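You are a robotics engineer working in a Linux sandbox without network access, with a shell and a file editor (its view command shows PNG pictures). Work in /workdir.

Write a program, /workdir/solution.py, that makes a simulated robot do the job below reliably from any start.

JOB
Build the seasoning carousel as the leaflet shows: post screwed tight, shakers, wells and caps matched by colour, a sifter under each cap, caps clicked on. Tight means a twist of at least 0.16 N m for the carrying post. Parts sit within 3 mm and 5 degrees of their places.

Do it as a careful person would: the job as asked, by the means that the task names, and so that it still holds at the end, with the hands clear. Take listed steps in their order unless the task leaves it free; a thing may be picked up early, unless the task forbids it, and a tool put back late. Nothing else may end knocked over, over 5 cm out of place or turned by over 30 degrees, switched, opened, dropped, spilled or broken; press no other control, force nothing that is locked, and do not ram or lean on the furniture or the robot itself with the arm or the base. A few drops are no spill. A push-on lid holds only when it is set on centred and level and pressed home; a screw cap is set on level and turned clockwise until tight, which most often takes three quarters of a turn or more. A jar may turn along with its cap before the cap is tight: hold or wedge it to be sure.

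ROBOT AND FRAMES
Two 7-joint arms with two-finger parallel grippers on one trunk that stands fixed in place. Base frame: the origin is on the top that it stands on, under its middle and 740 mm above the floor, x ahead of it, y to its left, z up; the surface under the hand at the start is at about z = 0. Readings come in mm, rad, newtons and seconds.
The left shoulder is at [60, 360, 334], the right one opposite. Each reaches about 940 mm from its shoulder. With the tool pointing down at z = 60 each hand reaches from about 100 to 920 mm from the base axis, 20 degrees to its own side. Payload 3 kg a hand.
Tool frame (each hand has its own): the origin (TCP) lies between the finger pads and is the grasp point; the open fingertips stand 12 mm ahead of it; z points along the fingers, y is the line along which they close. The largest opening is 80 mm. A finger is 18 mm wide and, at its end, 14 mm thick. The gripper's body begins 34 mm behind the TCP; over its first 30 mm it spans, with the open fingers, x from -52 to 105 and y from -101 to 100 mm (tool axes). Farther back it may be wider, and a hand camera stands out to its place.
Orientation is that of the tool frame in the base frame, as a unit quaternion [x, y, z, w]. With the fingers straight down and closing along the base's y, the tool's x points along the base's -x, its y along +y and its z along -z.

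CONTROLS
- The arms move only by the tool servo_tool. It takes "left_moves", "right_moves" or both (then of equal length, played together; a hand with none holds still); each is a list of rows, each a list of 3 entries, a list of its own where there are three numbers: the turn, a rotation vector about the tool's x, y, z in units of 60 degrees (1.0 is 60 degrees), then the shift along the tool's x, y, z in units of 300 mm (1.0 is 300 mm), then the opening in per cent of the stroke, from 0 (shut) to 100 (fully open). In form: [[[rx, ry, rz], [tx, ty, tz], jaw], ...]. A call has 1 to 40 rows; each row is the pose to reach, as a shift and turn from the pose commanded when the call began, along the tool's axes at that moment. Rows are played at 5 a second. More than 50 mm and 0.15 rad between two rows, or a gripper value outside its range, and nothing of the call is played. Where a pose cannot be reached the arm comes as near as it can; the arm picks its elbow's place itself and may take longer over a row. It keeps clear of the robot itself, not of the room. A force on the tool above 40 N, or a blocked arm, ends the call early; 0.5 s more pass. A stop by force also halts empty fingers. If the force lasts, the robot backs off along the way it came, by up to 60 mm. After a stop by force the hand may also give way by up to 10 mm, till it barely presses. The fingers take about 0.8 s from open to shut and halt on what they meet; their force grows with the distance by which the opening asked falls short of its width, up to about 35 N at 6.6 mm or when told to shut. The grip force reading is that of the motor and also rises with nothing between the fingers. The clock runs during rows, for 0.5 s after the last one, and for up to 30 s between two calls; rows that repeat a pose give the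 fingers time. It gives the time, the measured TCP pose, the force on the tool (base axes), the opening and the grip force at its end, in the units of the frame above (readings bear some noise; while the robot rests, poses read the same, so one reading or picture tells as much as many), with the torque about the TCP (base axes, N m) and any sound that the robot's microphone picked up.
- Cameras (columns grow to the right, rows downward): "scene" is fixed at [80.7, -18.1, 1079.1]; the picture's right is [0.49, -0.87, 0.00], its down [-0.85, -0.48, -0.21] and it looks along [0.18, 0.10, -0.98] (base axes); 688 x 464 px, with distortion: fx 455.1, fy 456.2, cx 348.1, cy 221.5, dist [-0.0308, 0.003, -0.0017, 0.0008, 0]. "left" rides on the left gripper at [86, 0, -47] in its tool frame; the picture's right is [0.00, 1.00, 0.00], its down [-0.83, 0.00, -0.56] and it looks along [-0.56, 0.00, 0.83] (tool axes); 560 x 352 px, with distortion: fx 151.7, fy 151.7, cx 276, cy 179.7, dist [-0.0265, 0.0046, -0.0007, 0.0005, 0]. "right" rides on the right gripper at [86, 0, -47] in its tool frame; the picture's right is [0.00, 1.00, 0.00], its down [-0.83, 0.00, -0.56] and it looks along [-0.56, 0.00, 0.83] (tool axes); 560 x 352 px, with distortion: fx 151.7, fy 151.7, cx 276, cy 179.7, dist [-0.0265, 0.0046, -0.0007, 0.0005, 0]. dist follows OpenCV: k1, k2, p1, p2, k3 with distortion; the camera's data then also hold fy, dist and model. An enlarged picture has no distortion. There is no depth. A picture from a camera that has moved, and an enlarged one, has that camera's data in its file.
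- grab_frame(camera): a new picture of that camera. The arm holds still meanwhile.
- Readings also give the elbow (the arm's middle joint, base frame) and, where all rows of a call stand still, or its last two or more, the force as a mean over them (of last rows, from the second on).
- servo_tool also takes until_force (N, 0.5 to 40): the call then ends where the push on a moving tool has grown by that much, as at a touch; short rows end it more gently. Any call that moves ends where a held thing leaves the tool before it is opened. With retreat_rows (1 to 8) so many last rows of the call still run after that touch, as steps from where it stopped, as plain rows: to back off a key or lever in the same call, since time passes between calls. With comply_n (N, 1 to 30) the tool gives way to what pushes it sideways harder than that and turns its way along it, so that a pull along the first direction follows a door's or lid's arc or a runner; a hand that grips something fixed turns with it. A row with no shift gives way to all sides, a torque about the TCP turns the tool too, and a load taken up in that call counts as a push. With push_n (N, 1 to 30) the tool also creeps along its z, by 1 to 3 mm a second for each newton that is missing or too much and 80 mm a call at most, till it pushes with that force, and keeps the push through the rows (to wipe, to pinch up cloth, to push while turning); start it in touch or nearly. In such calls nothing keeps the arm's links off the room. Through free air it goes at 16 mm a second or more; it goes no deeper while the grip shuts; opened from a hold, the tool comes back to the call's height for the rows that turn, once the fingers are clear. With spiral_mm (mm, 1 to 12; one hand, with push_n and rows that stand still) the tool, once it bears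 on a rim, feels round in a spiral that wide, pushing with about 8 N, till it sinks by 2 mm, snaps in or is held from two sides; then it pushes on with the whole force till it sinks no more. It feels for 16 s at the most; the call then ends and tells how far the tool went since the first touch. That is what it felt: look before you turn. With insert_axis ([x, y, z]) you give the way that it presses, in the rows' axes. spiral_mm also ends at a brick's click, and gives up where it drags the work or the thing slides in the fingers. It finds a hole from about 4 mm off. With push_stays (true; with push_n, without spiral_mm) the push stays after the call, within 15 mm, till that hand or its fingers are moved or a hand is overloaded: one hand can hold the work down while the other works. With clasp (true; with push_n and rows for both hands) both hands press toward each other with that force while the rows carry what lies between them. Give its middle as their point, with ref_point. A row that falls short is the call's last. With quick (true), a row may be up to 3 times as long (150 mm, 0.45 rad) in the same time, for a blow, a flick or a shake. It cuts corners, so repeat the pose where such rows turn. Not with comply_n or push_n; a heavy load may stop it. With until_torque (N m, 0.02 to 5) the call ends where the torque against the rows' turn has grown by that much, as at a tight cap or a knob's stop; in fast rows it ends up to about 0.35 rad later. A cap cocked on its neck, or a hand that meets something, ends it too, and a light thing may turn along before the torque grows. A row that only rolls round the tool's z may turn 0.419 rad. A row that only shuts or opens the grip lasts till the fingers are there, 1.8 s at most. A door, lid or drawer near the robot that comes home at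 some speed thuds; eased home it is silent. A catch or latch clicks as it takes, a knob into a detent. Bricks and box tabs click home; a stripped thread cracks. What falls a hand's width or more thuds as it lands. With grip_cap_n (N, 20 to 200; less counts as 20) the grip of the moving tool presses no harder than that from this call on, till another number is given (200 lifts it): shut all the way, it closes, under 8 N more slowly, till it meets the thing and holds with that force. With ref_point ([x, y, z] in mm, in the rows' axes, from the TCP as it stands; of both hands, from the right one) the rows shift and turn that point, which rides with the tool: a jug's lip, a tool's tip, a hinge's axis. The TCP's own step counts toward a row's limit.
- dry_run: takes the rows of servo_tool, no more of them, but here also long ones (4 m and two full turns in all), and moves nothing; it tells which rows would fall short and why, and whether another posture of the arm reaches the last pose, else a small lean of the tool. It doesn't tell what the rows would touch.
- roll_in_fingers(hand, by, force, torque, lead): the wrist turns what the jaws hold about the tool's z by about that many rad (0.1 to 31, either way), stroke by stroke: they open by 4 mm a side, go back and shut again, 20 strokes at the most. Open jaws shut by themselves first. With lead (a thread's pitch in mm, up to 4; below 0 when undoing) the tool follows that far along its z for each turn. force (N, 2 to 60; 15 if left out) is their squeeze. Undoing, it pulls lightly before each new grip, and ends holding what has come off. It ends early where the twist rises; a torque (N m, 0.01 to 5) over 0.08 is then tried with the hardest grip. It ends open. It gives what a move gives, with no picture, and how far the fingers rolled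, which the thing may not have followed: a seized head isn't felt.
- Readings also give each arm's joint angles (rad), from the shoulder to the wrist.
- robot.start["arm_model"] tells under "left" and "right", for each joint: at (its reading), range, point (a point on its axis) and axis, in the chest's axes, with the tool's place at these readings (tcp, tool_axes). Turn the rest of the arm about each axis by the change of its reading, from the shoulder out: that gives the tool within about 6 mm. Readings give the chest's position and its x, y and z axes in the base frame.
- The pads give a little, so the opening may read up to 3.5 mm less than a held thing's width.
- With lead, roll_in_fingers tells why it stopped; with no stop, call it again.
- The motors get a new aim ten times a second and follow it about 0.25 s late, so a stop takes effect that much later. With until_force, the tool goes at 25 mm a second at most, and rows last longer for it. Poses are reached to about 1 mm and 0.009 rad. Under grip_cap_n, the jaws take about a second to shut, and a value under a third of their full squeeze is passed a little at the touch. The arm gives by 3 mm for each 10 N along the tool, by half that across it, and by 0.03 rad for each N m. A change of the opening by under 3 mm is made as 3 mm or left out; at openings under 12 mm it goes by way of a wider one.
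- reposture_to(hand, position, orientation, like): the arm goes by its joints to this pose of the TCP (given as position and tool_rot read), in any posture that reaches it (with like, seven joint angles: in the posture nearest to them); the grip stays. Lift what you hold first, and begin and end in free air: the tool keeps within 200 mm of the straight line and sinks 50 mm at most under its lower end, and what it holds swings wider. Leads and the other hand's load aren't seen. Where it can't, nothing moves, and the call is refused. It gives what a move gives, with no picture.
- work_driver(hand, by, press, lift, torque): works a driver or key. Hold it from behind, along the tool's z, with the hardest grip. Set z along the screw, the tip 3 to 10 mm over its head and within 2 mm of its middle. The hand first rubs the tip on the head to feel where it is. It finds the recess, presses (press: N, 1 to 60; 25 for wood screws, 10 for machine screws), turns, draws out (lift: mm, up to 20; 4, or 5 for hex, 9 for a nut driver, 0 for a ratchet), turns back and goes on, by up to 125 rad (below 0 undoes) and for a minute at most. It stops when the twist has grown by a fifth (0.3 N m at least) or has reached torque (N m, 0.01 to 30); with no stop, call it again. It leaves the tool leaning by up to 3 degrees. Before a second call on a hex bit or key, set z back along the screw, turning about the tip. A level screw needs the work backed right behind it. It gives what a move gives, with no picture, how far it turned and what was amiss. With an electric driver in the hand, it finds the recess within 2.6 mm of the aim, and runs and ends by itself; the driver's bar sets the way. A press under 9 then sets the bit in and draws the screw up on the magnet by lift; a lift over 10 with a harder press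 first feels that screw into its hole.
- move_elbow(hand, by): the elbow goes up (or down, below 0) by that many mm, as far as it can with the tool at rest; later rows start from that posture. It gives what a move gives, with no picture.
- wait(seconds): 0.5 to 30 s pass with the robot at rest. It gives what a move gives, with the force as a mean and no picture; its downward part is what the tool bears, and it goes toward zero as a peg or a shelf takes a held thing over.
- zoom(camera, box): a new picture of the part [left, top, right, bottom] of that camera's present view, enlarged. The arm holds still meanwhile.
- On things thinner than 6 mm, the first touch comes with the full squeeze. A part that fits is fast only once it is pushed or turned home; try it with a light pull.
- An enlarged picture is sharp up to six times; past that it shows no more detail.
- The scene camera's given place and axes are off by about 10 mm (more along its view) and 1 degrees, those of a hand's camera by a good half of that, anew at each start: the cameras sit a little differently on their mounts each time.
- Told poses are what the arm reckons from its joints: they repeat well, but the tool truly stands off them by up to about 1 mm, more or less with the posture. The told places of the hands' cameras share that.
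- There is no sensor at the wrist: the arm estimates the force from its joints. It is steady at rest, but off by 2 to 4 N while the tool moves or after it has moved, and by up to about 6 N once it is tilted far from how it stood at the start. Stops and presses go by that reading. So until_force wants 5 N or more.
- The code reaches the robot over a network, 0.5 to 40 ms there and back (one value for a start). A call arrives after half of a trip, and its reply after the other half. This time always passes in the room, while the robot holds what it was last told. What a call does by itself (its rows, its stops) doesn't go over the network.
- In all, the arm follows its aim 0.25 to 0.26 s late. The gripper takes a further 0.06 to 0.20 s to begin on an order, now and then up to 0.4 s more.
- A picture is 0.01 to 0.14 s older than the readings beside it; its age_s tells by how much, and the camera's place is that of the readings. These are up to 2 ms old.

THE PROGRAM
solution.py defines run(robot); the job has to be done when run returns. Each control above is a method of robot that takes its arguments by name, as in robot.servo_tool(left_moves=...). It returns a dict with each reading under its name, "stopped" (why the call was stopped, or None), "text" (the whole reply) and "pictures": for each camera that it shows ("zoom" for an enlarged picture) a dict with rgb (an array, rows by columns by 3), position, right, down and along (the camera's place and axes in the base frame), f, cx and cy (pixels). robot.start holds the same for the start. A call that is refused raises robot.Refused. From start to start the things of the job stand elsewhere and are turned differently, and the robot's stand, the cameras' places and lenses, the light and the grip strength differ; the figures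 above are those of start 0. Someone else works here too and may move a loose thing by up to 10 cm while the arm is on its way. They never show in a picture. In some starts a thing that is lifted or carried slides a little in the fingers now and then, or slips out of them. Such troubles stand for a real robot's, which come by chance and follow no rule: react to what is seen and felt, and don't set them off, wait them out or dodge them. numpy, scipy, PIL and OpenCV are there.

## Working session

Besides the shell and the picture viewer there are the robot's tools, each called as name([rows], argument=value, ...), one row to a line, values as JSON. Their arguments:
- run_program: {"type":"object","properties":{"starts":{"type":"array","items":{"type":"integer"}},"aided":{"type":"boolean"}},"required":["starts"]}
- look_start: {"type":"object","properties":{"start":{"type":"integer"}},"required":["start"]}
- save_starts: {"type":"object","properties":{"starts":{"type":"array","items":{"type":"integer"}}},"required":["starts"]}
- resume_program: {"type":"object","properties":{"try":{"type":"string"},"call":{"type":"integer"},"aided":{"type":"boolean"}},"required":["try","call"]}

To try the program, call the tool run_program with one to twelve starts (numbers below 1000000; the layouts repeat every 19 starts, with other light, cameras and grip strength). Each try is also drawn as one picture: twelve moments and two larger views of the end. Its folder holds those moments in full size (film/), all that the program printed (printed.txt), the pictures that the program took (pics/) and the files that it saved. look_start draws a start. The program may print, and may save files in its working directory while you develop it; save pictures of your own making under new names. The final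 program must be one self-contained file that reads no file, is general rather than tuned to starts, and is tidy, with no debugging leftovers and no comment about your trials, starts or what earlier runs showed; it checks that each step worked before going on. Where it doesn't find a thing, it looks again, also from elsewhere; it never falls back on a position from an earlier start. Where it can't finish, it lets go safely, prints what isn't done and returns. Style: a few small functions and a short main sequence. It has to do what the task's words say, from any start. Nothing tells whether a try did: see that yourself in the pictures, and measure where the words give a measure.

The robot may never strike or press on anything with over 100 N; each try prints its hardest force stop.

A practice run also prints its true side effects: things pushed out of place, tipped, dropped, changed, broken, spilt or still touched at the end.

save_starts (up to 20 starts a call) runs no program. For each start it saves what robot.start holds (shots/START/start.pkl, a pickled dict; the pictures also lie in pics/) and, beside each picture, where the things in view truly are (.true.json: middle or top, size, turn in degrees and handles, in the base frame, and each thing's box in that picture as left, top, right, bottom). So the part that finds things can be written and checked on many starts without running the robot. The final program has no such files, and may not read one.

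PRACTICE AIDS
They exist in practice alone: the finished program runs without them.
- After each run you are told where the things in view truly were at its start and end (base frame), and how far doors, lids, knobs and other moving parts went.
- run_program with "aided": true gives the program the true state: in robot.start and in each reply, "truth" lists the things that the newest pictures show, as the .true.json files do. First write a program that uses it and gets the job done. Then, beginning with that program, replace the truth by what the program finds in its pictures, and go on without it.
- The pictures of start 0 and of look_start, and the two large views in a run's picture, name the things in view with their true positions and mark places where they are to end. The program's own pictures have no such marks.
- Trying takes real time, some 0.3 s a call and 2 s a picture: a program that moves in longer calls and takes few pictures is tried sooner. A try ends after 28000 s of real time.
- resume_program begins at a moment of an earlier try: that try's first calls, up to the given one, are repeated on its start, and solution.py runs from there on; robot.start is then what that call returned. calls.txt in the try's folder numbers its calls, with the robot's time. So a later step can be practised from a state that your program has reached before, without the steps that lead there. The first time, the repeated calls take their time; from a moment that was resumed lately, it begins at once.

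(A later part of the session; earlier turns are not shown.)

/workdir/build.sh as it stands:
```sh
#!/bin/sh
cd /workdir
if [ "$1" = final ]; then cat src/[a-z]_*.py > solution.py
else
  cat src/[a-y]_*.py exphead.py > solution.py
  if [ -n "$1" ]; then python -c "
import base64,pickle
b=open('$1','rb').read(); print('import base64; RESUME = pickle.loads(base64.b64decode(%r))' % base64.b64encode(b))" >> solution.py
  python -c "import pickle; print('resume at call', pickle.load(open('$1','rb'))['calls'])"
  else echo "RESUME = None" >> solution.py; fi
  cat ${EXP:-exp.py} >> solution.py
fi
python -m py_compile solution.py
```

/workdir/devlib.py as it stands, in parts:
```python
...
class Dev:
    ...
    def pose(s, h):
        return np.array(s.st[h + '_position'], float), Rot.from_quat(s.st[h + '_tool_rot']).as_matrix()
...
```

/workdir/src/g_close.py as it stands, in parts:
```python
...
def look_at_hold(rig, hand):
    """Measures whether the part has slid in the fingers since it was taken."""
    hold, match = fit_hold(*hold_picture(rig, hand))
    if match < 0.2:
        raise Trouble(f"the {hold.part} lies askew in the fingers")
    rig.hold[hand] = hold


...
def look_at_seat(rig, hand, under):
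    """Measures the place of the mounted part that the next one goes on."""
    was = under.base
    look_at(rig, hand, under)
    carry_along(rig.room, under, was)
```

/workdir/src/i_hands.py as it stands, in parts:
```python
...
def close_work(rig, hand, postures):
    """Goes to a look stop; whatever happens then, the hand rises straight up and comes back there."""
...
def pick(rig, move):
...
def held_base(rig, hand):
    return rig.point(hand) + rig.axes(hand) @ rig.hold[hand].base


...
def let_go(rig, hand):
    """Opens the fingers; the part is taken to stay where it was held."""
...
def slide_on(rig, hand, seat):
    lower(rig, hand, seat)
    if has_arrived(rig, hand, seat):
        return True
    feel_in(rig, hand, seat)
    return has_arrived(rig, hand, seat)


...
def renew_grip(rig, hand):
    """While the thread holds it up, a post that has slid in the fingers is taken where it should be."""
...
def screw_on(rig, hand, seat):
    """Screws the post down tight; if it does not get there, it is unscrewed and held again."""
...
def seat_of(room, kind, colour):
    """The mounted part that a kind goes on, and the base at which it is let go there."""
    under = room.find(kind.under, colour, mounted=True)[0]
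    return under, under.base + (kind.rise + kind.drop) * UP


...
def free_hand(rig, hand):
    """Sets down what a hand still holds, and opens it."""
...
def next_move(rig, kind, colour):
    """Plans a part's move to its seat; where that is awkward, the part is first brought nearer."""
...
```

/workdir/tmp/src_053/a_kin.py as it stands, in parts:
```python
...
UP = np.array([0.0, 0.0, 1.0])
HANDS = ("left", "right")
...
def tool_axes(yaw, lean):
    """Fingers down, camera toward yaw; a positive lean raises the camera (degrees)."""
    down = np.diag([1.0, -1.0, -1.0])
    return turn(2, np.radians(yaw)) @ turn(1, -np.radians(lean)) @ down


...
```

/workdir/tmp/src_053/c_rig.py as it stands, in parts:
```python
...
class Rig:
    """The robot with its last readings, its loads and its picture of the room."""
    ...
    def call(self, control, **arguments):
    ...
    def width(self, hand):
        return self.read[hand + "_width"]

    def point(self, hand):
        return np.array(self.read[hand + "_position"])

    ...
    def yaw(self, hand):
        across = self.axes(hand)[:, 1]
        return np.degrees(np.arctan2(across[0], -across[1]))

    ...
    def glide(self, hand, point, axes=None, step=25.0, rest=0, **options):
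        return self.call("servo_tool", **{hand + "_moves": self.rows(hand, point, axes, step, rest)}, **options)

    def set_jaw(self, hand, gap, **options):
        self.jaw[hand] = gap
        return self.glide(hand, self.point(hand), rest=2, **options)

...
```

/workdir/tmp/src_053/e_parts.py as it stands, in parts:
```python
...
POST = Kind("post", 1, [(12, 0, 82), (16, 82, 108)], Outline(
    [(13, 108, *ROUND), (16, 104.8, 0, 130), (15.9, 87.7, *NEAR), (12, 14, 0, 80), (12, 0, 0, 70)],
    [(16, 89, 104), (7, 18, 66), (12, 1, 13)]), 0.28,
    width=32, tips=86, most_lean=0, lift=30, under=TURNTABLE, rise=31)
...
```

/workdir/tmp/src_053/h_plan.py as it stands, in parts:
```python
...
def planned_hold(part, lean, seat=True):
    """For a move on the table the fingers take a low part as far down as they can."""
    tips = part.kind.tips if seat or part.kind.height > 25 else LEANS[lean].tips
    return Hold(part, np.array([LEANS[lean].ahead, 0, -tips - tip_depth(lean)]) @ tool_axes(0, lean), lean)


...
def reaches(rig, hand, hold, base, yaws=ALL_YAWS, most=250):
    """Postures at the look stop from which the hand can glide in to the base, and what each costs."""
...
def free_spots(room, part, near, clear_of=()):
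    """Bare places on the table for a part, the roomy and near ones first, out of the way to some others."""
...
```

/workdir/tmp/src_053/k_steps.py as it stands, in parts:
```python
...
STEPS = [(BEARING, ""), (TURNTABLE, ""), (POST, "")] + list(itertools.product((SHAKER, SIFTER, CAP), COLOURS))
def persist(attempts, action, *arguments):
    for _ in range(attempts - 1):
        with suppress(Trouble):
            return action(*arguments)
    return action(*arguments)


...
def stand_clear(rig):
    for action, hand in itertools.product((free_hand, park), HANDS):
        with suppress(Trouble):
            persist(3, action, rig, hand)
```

resume_program(try="053_start1021", call=265, aided=true)

```text
start 1021: the program ran to its end; ended at 414 s after 4 calls; force stops 0; side effects: none; picture: runs/055_start1021/film.png
truly, at the start (base frame, mm): thrust bearing middle [322.0, -300.0, 5.0], turned -92.0 degrees; turntable middle [392.0, -127.0, 15.0], turned -74.0 degrees; salt shaker middle [419.0, 314.0, 34.0], turned -125.0 degrees; sifter middle [181.0, 154.0, 8.0], turned -63.0 degrees; sugar shaker middle [423.0, 397.0, 34.0], turned -129.0 degrees; sifter middle [169.0, 220.0, 8.0], turned -90.0 degrees; chilli shaker middle [430.0, 216.0, 34.0], turned -68.0 degrees; sifter middle [153.0, 283.0, 8.0], turned -89.0 degrees; pepper shaker middle [407.0, 479.0, 34.0], turned -103.0 degrees; sifter middle [332.0, 465.0, 8.0], turned -94.0 degrees; cumin shaker middle [337.0, 326.0, 34.0], turned -96.0 degrees; sifter middle [304.0, 556.0, 8.0], turned -90.0 degrees; carrying post middle [395.0, -336.0, 54.0], turned -93.0 degrees; shaker cap middle [122.0, -200.0, 11.0], turned -96.0 degrees; shaker cap middle [207.0, -29.0, 11.0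], turned -88.0 degrees; shaker cap middle [135.0, -99.0, 11.0], turned -73.0 degrees
truly, at the end (base frame, mm): turntable middle [300.0, 90.0, 40.0], turned -38.0 degrees; salt shaker middle [419.0, 314.0, 34.0], turned -125.0 degrees; sifter middle [480.0, -285.0, 8.0], turned -145.0 degrees; sugar shaker middle [423.0, 397.0, 34.0], turned -129.0 degrees; sifter middle [169.0, 220.0, 8.0], turned -90.0 degrees; chilli shaker middle [430.0, 216.0, 34.0], turned -68.0 degrees; sifter middle [501.0, 536.0, 8.0], turned 68.0 degrees; pepper shaker middle [407.0, 479.0, 34.0], turned -103.0 degrees; sifter middle [332.0, 465.0, 8.0], turned -94.0 degrees; cumin shaker middle [337.0, 326.0, 34.0], turned -96.0 degrees; sifter middle [304.0, 556.0, 8.0], turned -90.0 degrees; carrying post middle [197.0, 63.0, 36.0], turned -86.0 degrees; shaker cap middle [122.0, -200.0, 11.0], turned -96.0 degrees; shaker cap middle [207.0, -29.0, 11.0], turned -88.0 degrees; shaker cap middle [135.0, -99.0, 11.0], turned -73.0 degrees; shaker cap middle [220.0, -150.0, 11.0], turned -76.0 degrees
start [300.4, 91.7, 183.1] 30.7 [([299.0, 90.0, 122.0], 2)]
frame None None [([299.0, 90.0, 122.0], 2)]
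open [299.7, 91.6, 182.8] 41.6 [([197.0, 63.0, 36.0], 115)]
frame None None [([197.0, 63.0, 36.0], 116)]
```

```bash
cd /workdir && cp tmp/solution_final_b.py solution.py; cat exp_slip_body.py | head -40; cat exphead.py | head -80
```

```text
def run(robot):
    rig=by_truth(robot); room=rig.room; out=[]
    for kind,N in ((CAP,14),(SHAKER,8)):
        best=None
        for part in sorted([p for p in room.parts if p.kind is kind],key=lambda p:norm(p.base-[330,0,0]))[:3]:
            hold=planned_hold(part,0,False)
            for hand in HANDS:
                q,c=reaches(rig,hand,hold,part.base)
                if len(q) and (not best or c.min()<best[0]): best=c.min(),hand,hold,q[np.argsort(c)[:3]]
        if not best: continue
        _,hand,hold,q=best; part=hold.part; park(rig,OTHER[hand]); travel(rig,hand,q); axes=tool_axes(rig.yaw(hand),0)
        part.base=np.r_[true_of(rig,hand,part)['centre'][:2],0]
        for k in range(N):
            grip=part.base-axes@hold.base; rig.jaw[hand]=kind.width+14
            rig.glide(hand,grip+30*UP,axes,15.); rig.glide(hand,grip,axes,5.,until_force=12); rig.set_jaw(hand,0); t0=rig.read['time_s']; z0=rig.point(hand)[2]; lost=None
            for d,step in (([0,0,30],8.),([0,0,100],15.),([40,0,130],5.),([0,0,130],5.),([0,0,90],5.),([0,0,25],15.)):
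                r=rig.glide(hand,grip+d,axes,step)
                if rig.width(hand)<kind.width-6 or r['stopped']: lost='LOST t %.1f lift %.0f'%(r['time_s']-t0,rig.point(hand)[2]-z0); break
            if lost:
                rig.set_jaw(hand,80); rig.glide(hand,grip+110*UP,axes); t=true_of(rig,hand,part)
                out.append('%s#%d %s moved %s z %s tilt %s'%(kind.name,k,lost,(np.array(t['centre'][:2])-part.base[:2]).round(),t['centre'][2],t['tilt']))
                if t['tilt']>3 or t['centre'][2]>kind.height/2+3: room.parts.remove(part); break
                part.base=np.r_[t['centre'][:2],0]; continue
            rig.glide(hand,grip-4*UP,axes,2.,until_force=6); dz=rig.point(hand)[2]-z0
            if dz>1.2: out.append('%s#%d slid %.1f'%(kind.name,k,dz))
            rig.set_jaw(hand,kind.width+14); rig.glide(hand,grip+30*UP,axes,10.)
        rig.set_jaw(hand,80); rig.glide(hand,grip+130*UP,axes)
    print('; '.join(out) or 'nothing')


import pickle, time, traceback, os
np.set_printoptions(precision=2, suppress=True, linewidth=200)
LOG = open('log.txt', 'w'); STATE = dict(calls=0, n=0, t=0.0); os.makedirs('ov', exist_ok=True)
def note(*a):
    print('%4d %5.0f' % (STATE['calls'], STATE['t']), *a, file=LOG, flush=True)
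def extra(r):
    return ' | '.join(l for l in r['text'].split('\n') if l and not l.startswith(('left_', 'right_', 'time_s', 'chest', 'head pan')) and 'joints allow a turn' not in l)
def overlay(view, things, tag):
    im = (255 * (view.picture['rgb'][..., ::-1] / 255.) ** 0.6).astype(np.uint8)
    for t in things:
        p, n, s = outline_pixels(view, *t)
        for u in p[s][::2]:
            if np.abs(u).max() < 3000: cv2.circle(im, (int(u[0] * 16), int(u[1] * 16)), 8, (255, 0, 255), -1, cv2.LINE_AA, 4)
    STATE['n'] += 1; name = '%03d_%s' % (STATE['n'], tag.replace(' ', '_'))
    cv2.putText(im, name, (4, 14), 0, .5, (0, 255, 255)); cv2.imwrite('ov/%s.jpg' % name, im)
    pickle.dump((dict(view.picture), view.eye, view.axes, [(tuple(t[0]),) + tuple(t[1:]) for t in things]), open('ov/%s.pkl' % name, 'wb'))
    return STATE['n']
_call = Rig.call
def call(self, control, **a):
    STATE['calls'] += 1
    try: r = _call(self, control, **a)
    except Trouble as e:
        note('REFUSED', e); raise
    STATE['t'] = r.get('time_s', STATE['t'])
    if control == 'zoom': STATE['truth'] = r.get('truth')
    opts = {k: v for k, v in a.items() if not k.endswith('_moves') and k != 'hand'}
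    h = a.get('hand') or ('left' if 'left_moves' in a else 'right')
    if control in ('roll_in_fingers',) or (r['stopped'] and opts.get('until_force') != TOUCH) or (control == 'servo_tool' and (extra(r) and not r['stopped'] or 'sound' in r['text'] or 'push_n' in opts or 'until_torque' in opts)) or (control == 'reposture_to' and 'sound' in r['text']):
        note('   ', control, h, opts if control != 'reposture_to' else '', self.point(h), 'F', np.array(r[h + '_ft_force']), 'T', np.array(r[h + '_ft_torque']), 'w', self.width(h), extra(r)[:400])
    return r
Rig.call = call
def spy(name, after):
    f = globals()[name]
    def g(*a, **k):
        t = time.time()
        try: r = f(*a, **k)
        except Trouble as e:
            note('!!', name, e); raise
        after(r, time.time() - t, *a, **k); return r
    globals()[name] = g
_fit = fit_outlines
def fit_outlines(*a, **k):
    r = _fit(*a, **k); STATE['q'] = r[1]; return r
_locate = locate
def locate(view, part, *a, **k):
    was = part.base.copy()
    try: r = _locate(view, part, *a, **k)
    except Trouble as e:
        note('!! locate', part, was, 'q %.2f' % STATE['q'], '#%d' % overlay(view, [(part.kind.close_outline, was, UP)], 'LOST ' + str(part))); raise
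    note(' loc', part, r.round(1), 'd', (r - was).round(1), 'q %.2f' % STATE['q'], '#%d' % overlay(view, [(part.kind.close_outline, r, UP)], str(part))); return r
_fit_hold = fit_hold
def fit_hold(view, h0, point, axes):
    h, q = _fit_hold(view, h0, point, axes)
    n = overlay(view, [(h.part.kind.close_outline, point + axes @ h.base, axes @ h.axis())], 'hold ' + str(h.part))
    up = h0.axis(); fr = tool_axes(0, h0.lean); d = fr @ (h.base - h0.base); tr = ''
    mid = point + axes @ (h0.base + up * h0.part.kind.height / 2)
    T = STATE.get('truth'); T = T.get('things', T) if isinstance(T, dict) else T
    if T:
        t = min(T, key=lambda t: norm(np.array(t.get('centre', [9e9] * 3)) - mid) + 100 * (h0.part.kind.name not in t['name'].split()[-1]))
        tr = 'TRUE (%s) tilt %s' % (' '.join('%.1f' % x for x in fr @ ((np.array(t['centre']) - mid) @ axes)), t.get('tilt'))
    pickle.dump((flat(h0.part), h0.base, h0.lean, point, axes, tr), open('ov/%03d.hold' % n, 'wb'))
    note(' hold', h.part, np.r_[d, h.lean - h0.lean].round(1), 'at', (point + axes @ h.base).round(1), 'q %.2f' % q, '#%d' % n, tr)
    return h, q
_mark = mark_edges
def mark_edges(view, h, point, axes):
    n = overlay(view, [(h.part.kind.close_outline, point + axes @ h.base, axes @ h.axis())], 'ref ' + str(h.part))
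    pickle.dump((flat(h.part), h.base, h.lean, point, axes, ''), open('ov/%03d.hold' % n, 'wb'))
    r = _mark(view, h, point, axes); note('ref', h.part, len(r.marks[0]), '#%d' % n); return r
spy('plan_move', lambda r, t, rig, part, goal: note('PLAN', part, part.base.round(), '->', goal.round(), r and '%s %d cost %.1f' % (r.hand, r.hold.lean, r.cost), '%.1fs' % t))
spy('lower', lambda r, t, rig, hand, base, *a: note(' lower', (held_base(rig, hand) - base).round(1), 'w', rig.width(hand)))
spy('fit_part', lambda *a: None)
spy('get_ready', lambda *a: None)
spy('free_hand', lambda *a: None)
spy('calibrate', lambda r, t, rig, hand, foot: note('CAL', hand, rig.mount[hand][:3], np.degrees(rig.mount[hand][3:]), foot.base))
spy('survey', lambda r, t, rig, *a: note('SURVEY', rig.room.right, rig.room.left, np.array(rig.room.leaflet), [(str(p), *p.base[:2].round().astype(int).tolist()) for p in rig.room.parts if not p.mounted], '%.0fs' % t))
def stray_note(r, t, rig, kind, near):
    pose, views = r
    ns = [overlay(v, [(TUMBLED[kind], pose[:3] - kind.height / 2 * pose[3:], pose[3:])], 'stray ' + kind.name) for v in views[:2]]
```

```bash
cd /workdir && cat > exp_post.py <<'P'
class Proxy:
    def __init__(self, robot):
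        self._robot = robot
        self.start = dict(robot.start)
        self.start["pictures"] = {h: robot.grab_frame(camera=h)["pictures"][h] for h in HANDS}
    def __getattr__(self, name):
        return getattr(self._robot, name)
def post_truth(rig, hand):
    r = rig.robot.grab_frame(camera=hand)
    return [(t['centre'], t['tilt']) for t in r.get('truth', []) if 'post' in t['name']]
def inject(rig, hand, d):
    if d:
        rig.set_jaw(hand, 42); rig.glide(hand, rig.point(hand) + d * UP, step=5.); rig.set_jaw(hand, 0)
def run(robot):
    rig = Rig(Proxy(robot)); persist(3, get_ready, rig)
    for s in STEPS[:2]: persist(10, fit_part, rig, *s)
    for h in HANDS: free_hand(rig, h)
    move = next_move(rig, POST, ''); hand = move.hand; under = seat_of(rig.room, POST, '')[0]
    pick(rig, move)
    cases = [(0, 0, 0), (17, 0, 0), (10, 0, 0), (0, 2.2, 0), (14, 0, 2.0), (18, -1.5, 1.0), (0, 0, -2.5), (16, 0, 0)]
    for k, (d, dx, dy) in enumerate(cases):
        for attempt in range(3):
            with close_work(rig, hand, [move.place] * 2):
                look_at_seat(rig, hand, under); look_at_hold(rig, hand)
                est = (rig.hold[hand].base - planned_hold(rig.hold[hand].part, 0).base).round(1)
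                seat = seat_of(rig.room, POST, '')[1]; t0 = rig.read['time_s']
                if k == len(cases) - 1:
                    ok = screw_on(rig, hand, seat); print('screw', est, ok, post_truth(rig, hand))
                    if ok: let_go(rig, hand); break
                    continue
                ok = slide_on(rig, hand, seat + [dx, dy, POST_THREAD] * np.array([attempt == 0, attempt == 0, 1]))
                print((d, dx, dy), 'est', est, rig.hold[hand].lean, 'ok', ok, '%.0fs' % (rig.read['time_s'] - t0), held_base(rig, hand).round(1), post_truth(rig, hand))
                if ok:
                    renew_grip(rig, hand); print('   renewed', rig.point(hand), rig.width(hand), post_truth(rig, hand))
                    inject(rig, hand, cases[k + 1][0]); break
    stand_clear(rig)
P
EXP=exp_post.py ./build.sh
```

```text
(no output)
```

resume_program(try="053_start1021", call=1, aided=true)

```text
start 1021: the program ran to its end; ended at 687 s after 402 calls; force stops 0; side effects: none; picture: runs/056_start1021/film.png
truly, at the start (base frame, mm): thrust bearing middle [322.0, -300.0, 5.0], turned -92.0 degrees; turntable middle [392.0, -127.0, 15.0], turned -74.0 degrees; salt shaker middle [419.0, 314.0, 34.0], turned -125.0 degrees; sifter middle [181.0, 154.0, 8.0], turned -63.0 degrees; sugar shaker middle [423.0, 397.0, 34.0], turned -129.0 degrees; sifter middle [169.0, 220.0, 8.0], turned -90.0 degrees; chilli shaker middle [430.0, 216.0, 34.0], turned -68.0 degrees; sifter middle [153.0, 283.0, 8.0], turned -89.0 degrees; pepper shaker middle [407.0, 479.0, 34.0], turned -103.0 degrees; sifter middle [332.0, 465.0, 8.0], turned -94.0 degrees; cumin shaker middle [337.0, 326.0, 34.0], turned -96.0 degrees; sifter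 middle [304.0, 556.0, 8.0], turned -90.0 degrees; carrying post middle [395.0, -336.0, 54.0], turned -93.0 degrees; shaker cap middle [122.0, -200.0, 11.0], turned -96.0 degrees; shaker cap middle [207.0, -29.0, 11.0], turned -88.0 degrees; shaker cap middle [135.0, -99.0, 11.0], turned -73.0 degrees
truly, at the end (base frame, mm): turntable middle [289.0, 82.0, 40.0], turned -38.0 degrees; salt shaker middle [419.0, 314.0, 34.0], turned -125.0 degrees; sifter middle [480.0, -284.0, 8.0], turned -145.0 degrees; sugar shaker middle [423.0, 397.0, 34.0], turned -129.0 degrees; sifter middle [169.0, 220.0, 8.0], turned -90.0 degrees; chilli shaker middle [430.0, 216.0, 34.0], turned -68.0 degrees; sifter middle [500.0, 536.0, 8.0], turned 69.0 degrees; pepper shaker middle [407.0, 479.0, 34.0], turned -103.0 degrees; sifter middle [332.0, 465.0, 8.0], turned -94.0 degrees; cumin shaker middle [337.0, 326.0, 34.0], turned -96.0 degrees; sifter middle [304.0, 556.0, 8.0], turned -90.0 degrees; carrying post middle [289.0, 82.0, 110.0], turned -21.0 degrees; shaker cap middle [122.0, -200.0, 11.0], turned -96.0 degrees; shaker cap middle [207.0, -29.0, 11.0], turned -88.0 degrees; shaker cap middle [135.0, -99.0, 11.0], turned -73.0 degrees; shaker cap middle [290.0, -401.0, 11.0], turned -92.0 degrees
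(0, 0, 0) est [-1.  -0.5 18. ] 0.0 ok True 9s [300.4  91.1  60.4] [([300.0, 90.0, 115.0], 0)]
   renewed [300.2  91.3 158.5] 31.7 [([300.0, 90.0, 115.0], 0)]
(17, 0, 0) est [-0.5  0.  18. ] 0.0 ok True 8s [299.9  91.9  59.2] [([300.0, 90.0, 115.0], 0)]
   renewed [300.   92.1 156.6] 31.7 [([300.0, 90.0, 115.0], 0)]
(10, 0, 0) est [ 2.1 -0.5  9. ] -1.0 ok True 8s [297.8  91.2  60.1] [([298.0, 89.0, 115.0], 0)]
   renewed [297.9  89.5 156. ] 31.7 [([298.0, 89.0, 115.0], 0)]
(0, 2.2, 0) est [ 1.6  0.  -2.5] -1.0 ok True 9s [295.3  87.8  60.9] [([295.0, 87.0, 115.0], 0)]
   renewed [295.   87.4 156.4] 31.7 [([295.0, 87.0, 115.0], 0)]
(14, 0, 2.0) est [ 1.9 -0.5 11.5] -1.0 ok True 8s [294.3  86.6  61.3] [([294.0, 86.0, 115.0], 0)]
   renewed [294.6  88.  159.6] 31.7 [([294.0, 86.0, 115.0], 0)]
(18, -1.5, 1.0) est [ 1.  -0.5 20. ] 0.0 ok True 8s [293.9  86.1  60. ] [([294.0, 86.0, 115.0], 0)]
   renewed [293.7  84.7 157.1] 31.5 [([294.0, 86.0, 115.0], 0)]
(0, 0, -2.5) est [-0.5  0.  -3. ] 0.0 ok True 9s [289.9  81.9  61.8] [([290.0, 83.0, 115.0], 0)]
   renewed [289.9  81.7 156.8] 31.5 [([290.0, 83.0, 115.0], 0)]
screw [-2.6  0.  12.5] True [([289.0, 82.0, 110.0], 0)]
```

```bash
cd /workdir && cp tmp/solution_final_b.py solution.py; grep -i "post\|lower\|servo\|roll\|!!" runs/056*/log.txt | tail -70 | cut -c1-260
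```

```text
 100   132 SURVEY -524.0 700.0 [545.96 192.02   0.04 460.  ] [('turntable', 391, -126), ('yellow cap', 205, -29), ('red cap', 134, -99), ('green cap', 220, -150), ('blue cap', 121, -201), ('bearing', 322, -300), ('sifter', 330, 466), ('sifter', 301, 557), ('si
 108   159 !! locate bearing [ 323.48 -299.22    0.  ] q 0.02 #2
 109   162 !! fit_part the bearing is not where it was
 124   181 SURVEY -524.0 700.0 [544.7  186.     0.02 460.  ] [('turntable', 391, -126), ('yellow cap', 205, -29), ('red cap', 134, -99), ('green cap', 220, -150), ('blue cap', 123, -201), ('bearing', 250, -354), ('sifter', 330, 466), ('sifter', 302, 556), ('si
 147   236  lower [-0.2  0.2  0.2] w 49.9
 177   283  lower [-0.5  0.4 -0.2] w 39.8
 203   330  lower [0.1 0.1 0.2] w 39.8
 230   375  lower [ 0.3 -0.3 -0.3] w 34.1
 239   385 PLAN post [ 395. -335.    0.] -> [300.  90.  56.] right 0 cost 0.9 0.5s
 247   396  loc post [ 394.9 -335.7   -0. ] d [-0.1 -0.7 -0. ] q 0.59 #26
 250   401  loc post [ 395.  -335.7   -0.1] d [ 0.1  0.  -0.1] q 0.56 #27
 254   406 ref post 103 #28
 261   413  hold post [ -1.    0.5 -18.    0. ] at [301.1  91.2 142.7] q 0.65 #30 TRUE (0.0 0.5 -16.7) tilt 1
 263   421  lower [ 0.7  0.5 -2.1] w 30.7
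 265   422  hold post [0. 0. 0. 0.] at [300.4  91.1  60.4] q 0.71 #31 TRUE (0.9 -0.3 0.6) tilt 0
 278   436  hold post [ -0.5   0.  -18.    0. ] at [300.1  91.  142.9] q 0.70 #33 TRUE (1.3 0.0 -15.9) tilt 1
 280   443  lower [ 0.6  1.6 -3.3] w 30.7
 282   444  hold post [0. 0. 0. 0.] at [299.9  91.9  59.2] q 0.71 #34 TRUE (1.5 0.2 1.8) tilt 0
 295   458  hold post [ 2.1  0.5 -9.  -1. ] at [300.9  88.3 152.2] q 0.72 #36 TRUE (2.6 -0.2 -8.2) tilt 1
 297   465  lower [ 0.8  1.5 -2.4] w 30.9
 299   466  hold post [0. 0. 0. 0.] at [298.1  91.   60.1] q 0.73 #37 TRUE (1.8 -0.0 0.9) tilt 0
 309   476  hold post [ 1.6  0.   2.5 -1. ] at [300.   89.1 163.8] q 0.71 #39 TRUE (0.7 -0.1 2.7) tilt 1
 311   484  lower [-0.9  0.2 -1.6] w 31.7
 313   485  hold post [0. 0. 0. 0.] at [295.3  87.8  60.9] q 0.76 #40 TRUE (0.6 -0.1 0.1) tilt 0
 323   494  hold post [ -0.    0.5 -14.    0. ] at [300.3  89.  149.5] q 0.70 #42 TRUE (0.8 0.4 -14.5) tilt 1
 325   501  lower [ 0.2 -0.9 -1.2] w 30.9
 327   502  hold post [0. 0. 0. 0.] at [294.3  86.6  61.3] q 0.69 #43 TRUE (0.6 -0.5 -0.3) tilt 0
 340   516  hold post [  1.    0.5 -20.    0. ] at [300.8  89.9 140.6] q 0.67 #45 TRUE (1.8 0.0 -18.6) tilt 1
 342   523  lower [ 1.4  0.2 -2.5] w 30.7
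 344   524  hold post [0. 0. 0. 0.] at [293.9  86.4  60. ] q 0.74 #46 TRUE (0.5 -0.0 1.0) tilt 0
 354   535  hold post [-0.5  0.   3.   0. ] at [300.9  91.  164.3] q 0.70 #48 TRUE (-0.5 -0.6 2.7) tilt 1
 356   543  lower [ 0.2  0.6 -0.7] w 31.5
 358   544  hold post [0. 0. 0. 0.] at [289.9  81.9  61.8] q 0.76 #49 TRUE (-0.9 -0.1 -0.8) tilt 0
 368   554  hold post [ -2.1   0.  -15.5   1. ] at [300.3  93.1 148.7] q 0.61 #51 TRUE (-2.1 0.5 -17.2) tilt 0
 370   561  lower [ 0.  -1.6 -0.1] w 30.7
 372   562  hold post [0. 0. 0. 0.] at [289.3  81.   62.4] q 0.63 #52 TRUE (-1.6 -0.6 -1.4) tilt 0
 376   630     roll_in_fingers right {'by': 31, 'force': 20, 'torque': 0.3, 'lead': 1.25} [289.8  82.5 155.7] F [-0.7 -0.1  0. ] T [-0.18  0.04  0.19] w 48.4 fingers rolled: 17.628 | strokes: 7
 377   676     roll_in_fingers right {'by': 31, 'force': 20, 'torque': 0.3, 'lead': 1.25} [289.1  81.9 152.9] F [ 0.7 -0.6 -0.4] T [ 0.02  0.09 -0.05] w 48.9 fingers rolled: 7.243 | strokes: 5 | stopped: the twist at the wrist rose to the torque asked for
 379   677  hold post [0. 0. 0. 0.] at [289.1  81.9  54.9] q 0.76 #53 TRUE (-0.1 0.0 1.1) tilt 0
```

```bash
cd /workdir && python - <<'P'
s=open('exp_post.py').read()
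a=s.index("    cases = ["); 
s=s[:a]+'''    for dx, dy in [(4, 0), (-2, -3.2), (0, 3.2)]:
        with close_work(rig, hand, [move.place] * 2):
            look_at_seat(rig, hand, under); look_at_hold(rig, hand)
            seat = seat_of(rig.room, POST, '')[1]; t0 = rig.read['time_s']
            ok = slide_on(rig, hand, seat + [dx, dy, POST_THREAD])
            print((dx, dy), 'ok', ok, '%.0fs' % (rig.read['time_s'] - t0), held_base(rig, hand).round(1), post_truth(rig, hand))
            if ok: renew_grip(rig, hand)
    hold = rig.hold[hand]
    spot = free_spots(rig.room, hold.part, np.array([330., -200, 0]))[0]
    q, cost = reaches(rig, hand, hold, spot)
    with close_work(rig, hand, q[np.argsort(cost)][:3]):
        axes = tool_axes(rig.yaw(hand), 22)
        rig.glide(hand, spot + 8 * UP - axes @ hold.base, axes, 10.)
        rig.set_jaw(hand, 80); rig.call('wait', seconds=3)
    print('laid', spot, post_truth(rig, hand))
    global across_holds, turn_over
    across, over = across_holds, turn_over
    across_holds = lambda *a: []
    def once(rig, part, pose):
        global across_holds
        r = over(rig, part, pose); across_holds = across
        print('turned from', pose.round(2), 'to', r.round(), post_truth(rig, 'right'), post_truth(rig, 'left')); return r
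    turn_over = once
    persist(10, fit_part, rig, POST, '')
    print('post fitted')
    stand_clear(rig)
'''
open('exp_post2.py','w').write(s)
P
EXP=exp_post2.py ./build.sh
```

```text
(no output)
```

resume_program(try="053_start1024", call=1, aided=true)

```text
start 1024: the program ran to its end; ended at 889 s after 493 calls; force stops 0; side effects: none; picture: runs/057_start1024/film.png
truly, at the start (base frame, mm): thrust bearing middle [333.0, -511.0, 5.0], turned -84.0 degrees; turntable middle [390.0, -329.0, 15.0], turned -68.0 degrees; salt shaker middle [391.0, 163.0, 34.0], turned -76.0 degrees; sifter middle [183.0, -51.0, 8.0], turned -75.0 degrees; sugar shaker middle [387.0, 359.0, 34.0], turned -89.0 degrees; sifter middle [100.0, 59.0, 8.0], turned -109.0 degrees; chilli shaker middle [445.0, -93.0, 34.0], turned -87.0 degrees; sifter middle [168.0, 120.0, 8.0], turned -79.0 degrees; pepper shaker middle [433.0, 268.0, 34.0], turned -67.0 degrees; sifter middle [241.0, 144.0, 8.0], turned -112.0 degrees; cumin shaker middle [383.0, 24.0, 34.0], turned -122.0 degrees; sifter middle [205.0, 233.0, 8.0], turned -57.0 degrees; carrying post middle [416.0, -506.0, 54.0], turned -54.0 degrees; shaker cap middle [186.0, -234.0, 11.0], turned -117.0 degrees; shaker cap middle [187.0, -318.0, 11.0], turned -88.0 degrees; shaker cap middle [215.0, -411.0, 11.0], turned -93.0 degrees
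truly, at the end (base frame, mm): turntable middle [291.0, -116.0, 40.0], turned -62.0 degrees; salt shaker middle [391.0, 163.0, 34.0], turned -76.0 degrees; sifter middle [180.0, 32.0, 8.0], turned -59.0 degrees; sugar shaker middle [387.0, 359.0, 34.0], turned -89.0 degrees; sifter middle [100.0, 59.0, 8.0], turned -109.0 degrees; chilli shaker middle [445.0, -93.0, 34.0], turned -87.0 degrees; sifter middle [168.0, 120.0, 8.0], turned -79.0 degrees; pepper shaker middle [433.0, 268.0, 34.0], turned -67.0 degrees; sifter middle [241.0, 144.0, 8.0], turned -112.0 degrees; cumin shaker middle [383.0, 24.0, 34.0], turned -122.0 degrees; sifter middle [205.0, 233.0, 8.0], turned -57.0 degrees; carrying post middle [291.0, -116.0, 110.0], turned 142.0 degrees; shaker cap middle [142.0, -444.0, 11.0], turned -85.0 degrees; shaker cap middle [300.0, 73.0, 11.0], turned 101.0 degrees; shaker cap middle [187.0, -318.0, 11.0], turned -88.0 degrees; shaker cap middle [161.0, -569.0, 11.0], turned -88.0 degrees
(4, 0) ok True 15s [ 299.7 -110.2   60.7] [([300.0, -110.0, 115.0], 0)]
(-2, -3.2) ok True 16s [ 297.7 -112.4   60.7] [([297.0, -112.0, 115.0], 0)]
(0, 3.2) ok True 14s [ 295.8 -114.2   60.7] [([295.0, -115.0, 115.0], 0)]
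laid [ 380. -288.    0.] [([434.0, -304.0, 14.0], 87)]
turned from [ 434.29 -304.38   13.8     0.94   -0.34    0.06] to [ 440. -228.   17.] [([441.0, -227.0, 14.0], 87)] [([441.0, -227.0, 14.0], 87)]
turned from [ 440.67 -227.41   14.1     0.86   -0.5     0.06] to [ 387. -311.   16.] [([388.0, -309.0, 14.0], 87)] [([388.0, -309.0, 14.0], 87)]
turned from [ 388.25 -309.24   14.59   -0.6    -0.8     0.08] to [ 360. -308.   54.] [([361.0, -309.0, 54.0], 0)] [([361.0, -309.0, 54.0], 0)]
post fitted
```

```bash
cd /workdir && cp tmp/solution_final_b.py solution.py; grep -i "post\|lower\|servo\|roll\|!!\|stray" runs/057*/log.txt | tail -45 | cut -c1-330
```

```text
 217   323  loc post [ 416.6 -506.    -0.1] d [ 0.6  2.  -0.1] q 0.65 #24
 220   327  loc post [ 416.7 -505.7   -0.1] d [ 0.2  0.2 -0.1] q 0.61 #25
 224   332 ref post 109 #26
 231   339  hold post [0. 0. 0. 0.] at [ 299.4 -110.6  161.2] q 0.77 #28 TRUE (0.3 -0.4 -0.2) tilt 0
 233   346  lower [-0.8 -0.5  5.2] w 31.8
 235   347  hold post [0. 0. 0. 0.] at [ 303.2 -111.2   67.7] q 0.81 #29 TRUE (0.9 0.0 0.3) tilt 1
 236   353     servo_tool right {'push_n': 8, 'spiral_mm': 3, 'insert_axis': [-0.010007669746898354, 0.0039798686643340775, 0.999942001913937]} [ 299.9 -109.7  158.7] F [-0.2 -2.1  0.8] T [ 0.14 -0.21 -0.02] w 31.8 the right tool went since the first touch: [-4.6, 1.0, -6.8] | stopped in row 3 (right hand): it sank and bears aga
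 238   354  hold post [0. 0. 0. 0.] at [ 299.7 -110.1   60.7] q 0.82 #30 TRUE (-0.2 0.1 0.3) tilt 0
 245   360  hold post [0. 0. 0. 0.] at [ 299.3 -111.2  160.7] q 0.74 #32 TRUE (0.3 0.0 0.3) tilt 0
 247   367  lower [-0.3 -0.3  5.1] w 31.8
 249   368  hold post [0. 0. 0. 0.] at [ 295.1 -116.5   67.6] q 0.80 #33 TRUE (0.3 0.5 0.4) tilt 0
 250   375     servo_tool right {'push_n': 8, 'spiral_mm': 3, 'insert_axis': [-0.003999980000100001, 3.999980000100001e-06, 0.9999920000400002]} [ 297.7 -112.2  158.7] F [ 0.  -0.7 -1.2] T [ 0.17 -0.14  0.06] w 31.8 the right tool went since the first touch: [1.9, 4.2, -7.0] | stopped in row 3 (right hand): it sank and bears aga
 252   376  hold post [0. 0. 0. 0.] at [ 297.7 -112.4   60.7] q 0.82 #34 TRUE (0.7 -0.3 0.3) tilt 0
 259   382  hold post [0. 0. 0. 0.] at [ 298.7 -110.5  160.9] q 0.72 #36 TRUE (0.6 0.5 0.1) tilt 1
 261   389  lower [ 0.9 -0.2  5.3] w 31.8
 263   390  hold post [0. 0. 0. 0.] at [ 296.2 -111.4   67.8] q 0.80 #37 TRUE (1.1 0.6 0.2) tilt 1
 264   395     servo_tool right {'push_n': 8, 'spiral_mm': 3, 'insert_axis': [0.0019999900000500005, -3.999980000100001e-06, 0.9999980000100004]} [ 295.3 -114.6  158.7] F [ 0.2 -0.8  0.6] T [ 0.01 -0.19  0.14] w 31.8 the right tool went since the first touch: [-0.4, -3.8, -6.9] | stopped in row 3 (right hand): it sank and bears 
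 266   396  hold post [0. 0. 0. 0.] at [ 295.7 -114.2   60.7] q 0.81 #38 TRUE (0.5 0.6 0.3) tilt 0
 289   429 SURVEY -728.0 504.0 [ 552.24 -101.94   -0.04  460.  ] [('yellow cap', 300, 71), ('red cap', 186, -319), ('sifter', 240, 142), ('blue cap', 141, -445), ('black cap', 160, -570), ('sifter', 167, 118), ('green cap', 214, -412), ('sifter', 204, 232), ('sifter', 178, 30), ('sifter', 98, 59), ('blue shaker', 392, 161), ('bl
 309   458  poor post [137.35  62.11  52.4   -0.62  -0.3   -0.73] -0.11 TRUE [434.0, -304.0, 14.0] tilt 87
 309   458  poor post [145.1   93.68  16.71   0.78   0.62  -0.04] -0.05 TRUE [434.0, -304.0, 14.0] tilt 87
 309   458 !! measure_stray no post lies there
 309   458 !! see_to no post lies there
 309   458 SEARCH post [ 432. -306.   16.] 0.34 5s
 328   496 STRAY post [ 434.3 -304.4   13.8] tilt 86 score 0.55 #39 TRUE [434.0, -304.0, 14.0] tilt 87 35s
 328   496 TURN post left w14 lean 0 tilt 0 -> lean 0 tilt 0 [ 440. -228.    0.] cost 0.7 1s
 342   536  lower [0.5 0.  0. ] w 12.9
 370   575 STRAY post [ 440.7 -227.4   14.1] tilt 87 score 0.57 #41 TRUE [441.0, -227.0, 14.0] tilt 87 33s
 370   575 TURN post left w32 lean 0 tilt -87 -> lean 3 tilt -90 [ 420. -268.   16.] cost 1.3 1s
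 385   619  lower [-0.2  0.1 -0.2] w 31.1
 413   659 STRAY post [ 388.2 -309.2   14.6] tilt 85 score 0.50 #43 TRUE [388.0, -309.0, 14.0] tilt 87 31s
 413   659 TURN post right w32 lean 30 tilt -85 -> lean -55 tilt -0 [ 360. -308.    0.] cost 2.0 2s
 427   700  lower [-0.1 -0.2  1.9] w 31.1
 448   728 STRAY post [ 360.9 -309.6   54. ] tilt 0 score 0.51 #45 TRUE [361.0, -309.0, 54.0] tilt 0 25s
 448   728 STANDS post [ 360.9 -309.6    0. ] False
 448   728 PLAN post [ 361. -310.    0.] -> [ 295. -114.   56.] right 0 cost 1.0 0.7s
 453   740  loc post [ 360.8 -309.5   -0.1] d [-0.2  0.1 -0.1] q 0.59 #47
 456   745  loc post [ 360.8 -309.4   -0.2] d [ 0.1  0.2 -0.2] q 0.58 #48
 460   749 ref post 111 #49
 467   756  hold post [0. 0. 0. 0.] at [ 295.2 -114.2  160.8] q 0.72 #51 TRUE (-0.8 -0.2 0.2) tilt 0
 469   764  lower [-0.6  0.3 -1.3] w 31.4
 471   765  hold post [0. 0. 0. 0.] at [ 291.7 -117.8   61.2] q 0.74 #52 TRUE (-0.4 -0.5 -0.2) tilt 0
 472   830     roll_in_fingers right {'by': 31, 'force': 20, 'torque': 0.3, 'lead': 1.25} [ 291.9 -117.5  155.1] F [ 1.2 -1.5  0. ] T [-0.02 -0.09 -0.04] w 48.5 fingers rolled: 17.628 | strokes: 7
 473   878     roll_in_fingers right {'by': 31, 'force': 20, 'torque': 0.3, 'lead': 1.25} [ 290.8 -116.8  153.2] F [ 1.1 -1.6 -0.6] T [ 0.13 -0.2  -0.05] w 48.8 fingers rolled: 7.226 | strokes: 5 | stopped: the twist at the wrist rose to the torque asked for
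 475   879  hold post [0. 0. 0. 0.] at [ 290.1 -117.1   55.2] q 0.79 #53 TRUE (-1.1 0.2 0.8) tilt 0
```

```bash
cd /workdir && ./build.sh final && python tmp/lint.py; cp solution.py tmp/solution_final_c.py; rm -rf tmp/src_058; cp -r src tmp/src_058; diff tmp/solution_final_b.py solution.py | grep -c '^[<>]'; awk 'length>120' solution.py | wc -l; grep -n "print(\|open(\|truth" solution.py; python -c "print([(s,s%19) for s in range(1032,1044)])"
```

```text
unused const _
long function postures 29
long function fit_outlines 27
1988 lines
43
0
1983:        print("The carousel is built.")
1985:        print(f"Stopped: {trouble}. Not fitted:", ", ".join(f"{colour} {kind.name}".strip() for kind, colour in steps))
[(1032, 6), (1033, 7), (1034, 8), (1035, 9), (1036, 10), (1037, 11), (1038, 12), (1039, 13), (1040, 14), (1041, 15), (1042, 16), (1043, 17)]
```

```bash
cd /workdir; cmp solution.py tmp/solution_final_c.py && echo same; wc -l solution.py; python tmp/lint.py; ls; ls tries 2>/dev/null | tail
```

```text
same
1987 solution.py
unused const _
long function postures 29
long function fit_outlines 27
1988 lines
__pycache__
build.sh
dev.py
devlib.py
edit.py
evs.sh
exp.py
exp_drop.py
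exp_drop_body.py
exp_fall.py
exp_fall_body.py
exp_full.py
exp_one.py
exp_post.py
exp_post2.py
exp_slip.py
exp_slip_body.py
exphead.py
explay.py
kin0.py
lg.sh
mkdrop.sh
mkfall.sh
mont.py
ovm.sh
pics
runs
shots
sim.py
simall.sh
solution.py
src
start0
tmp
```

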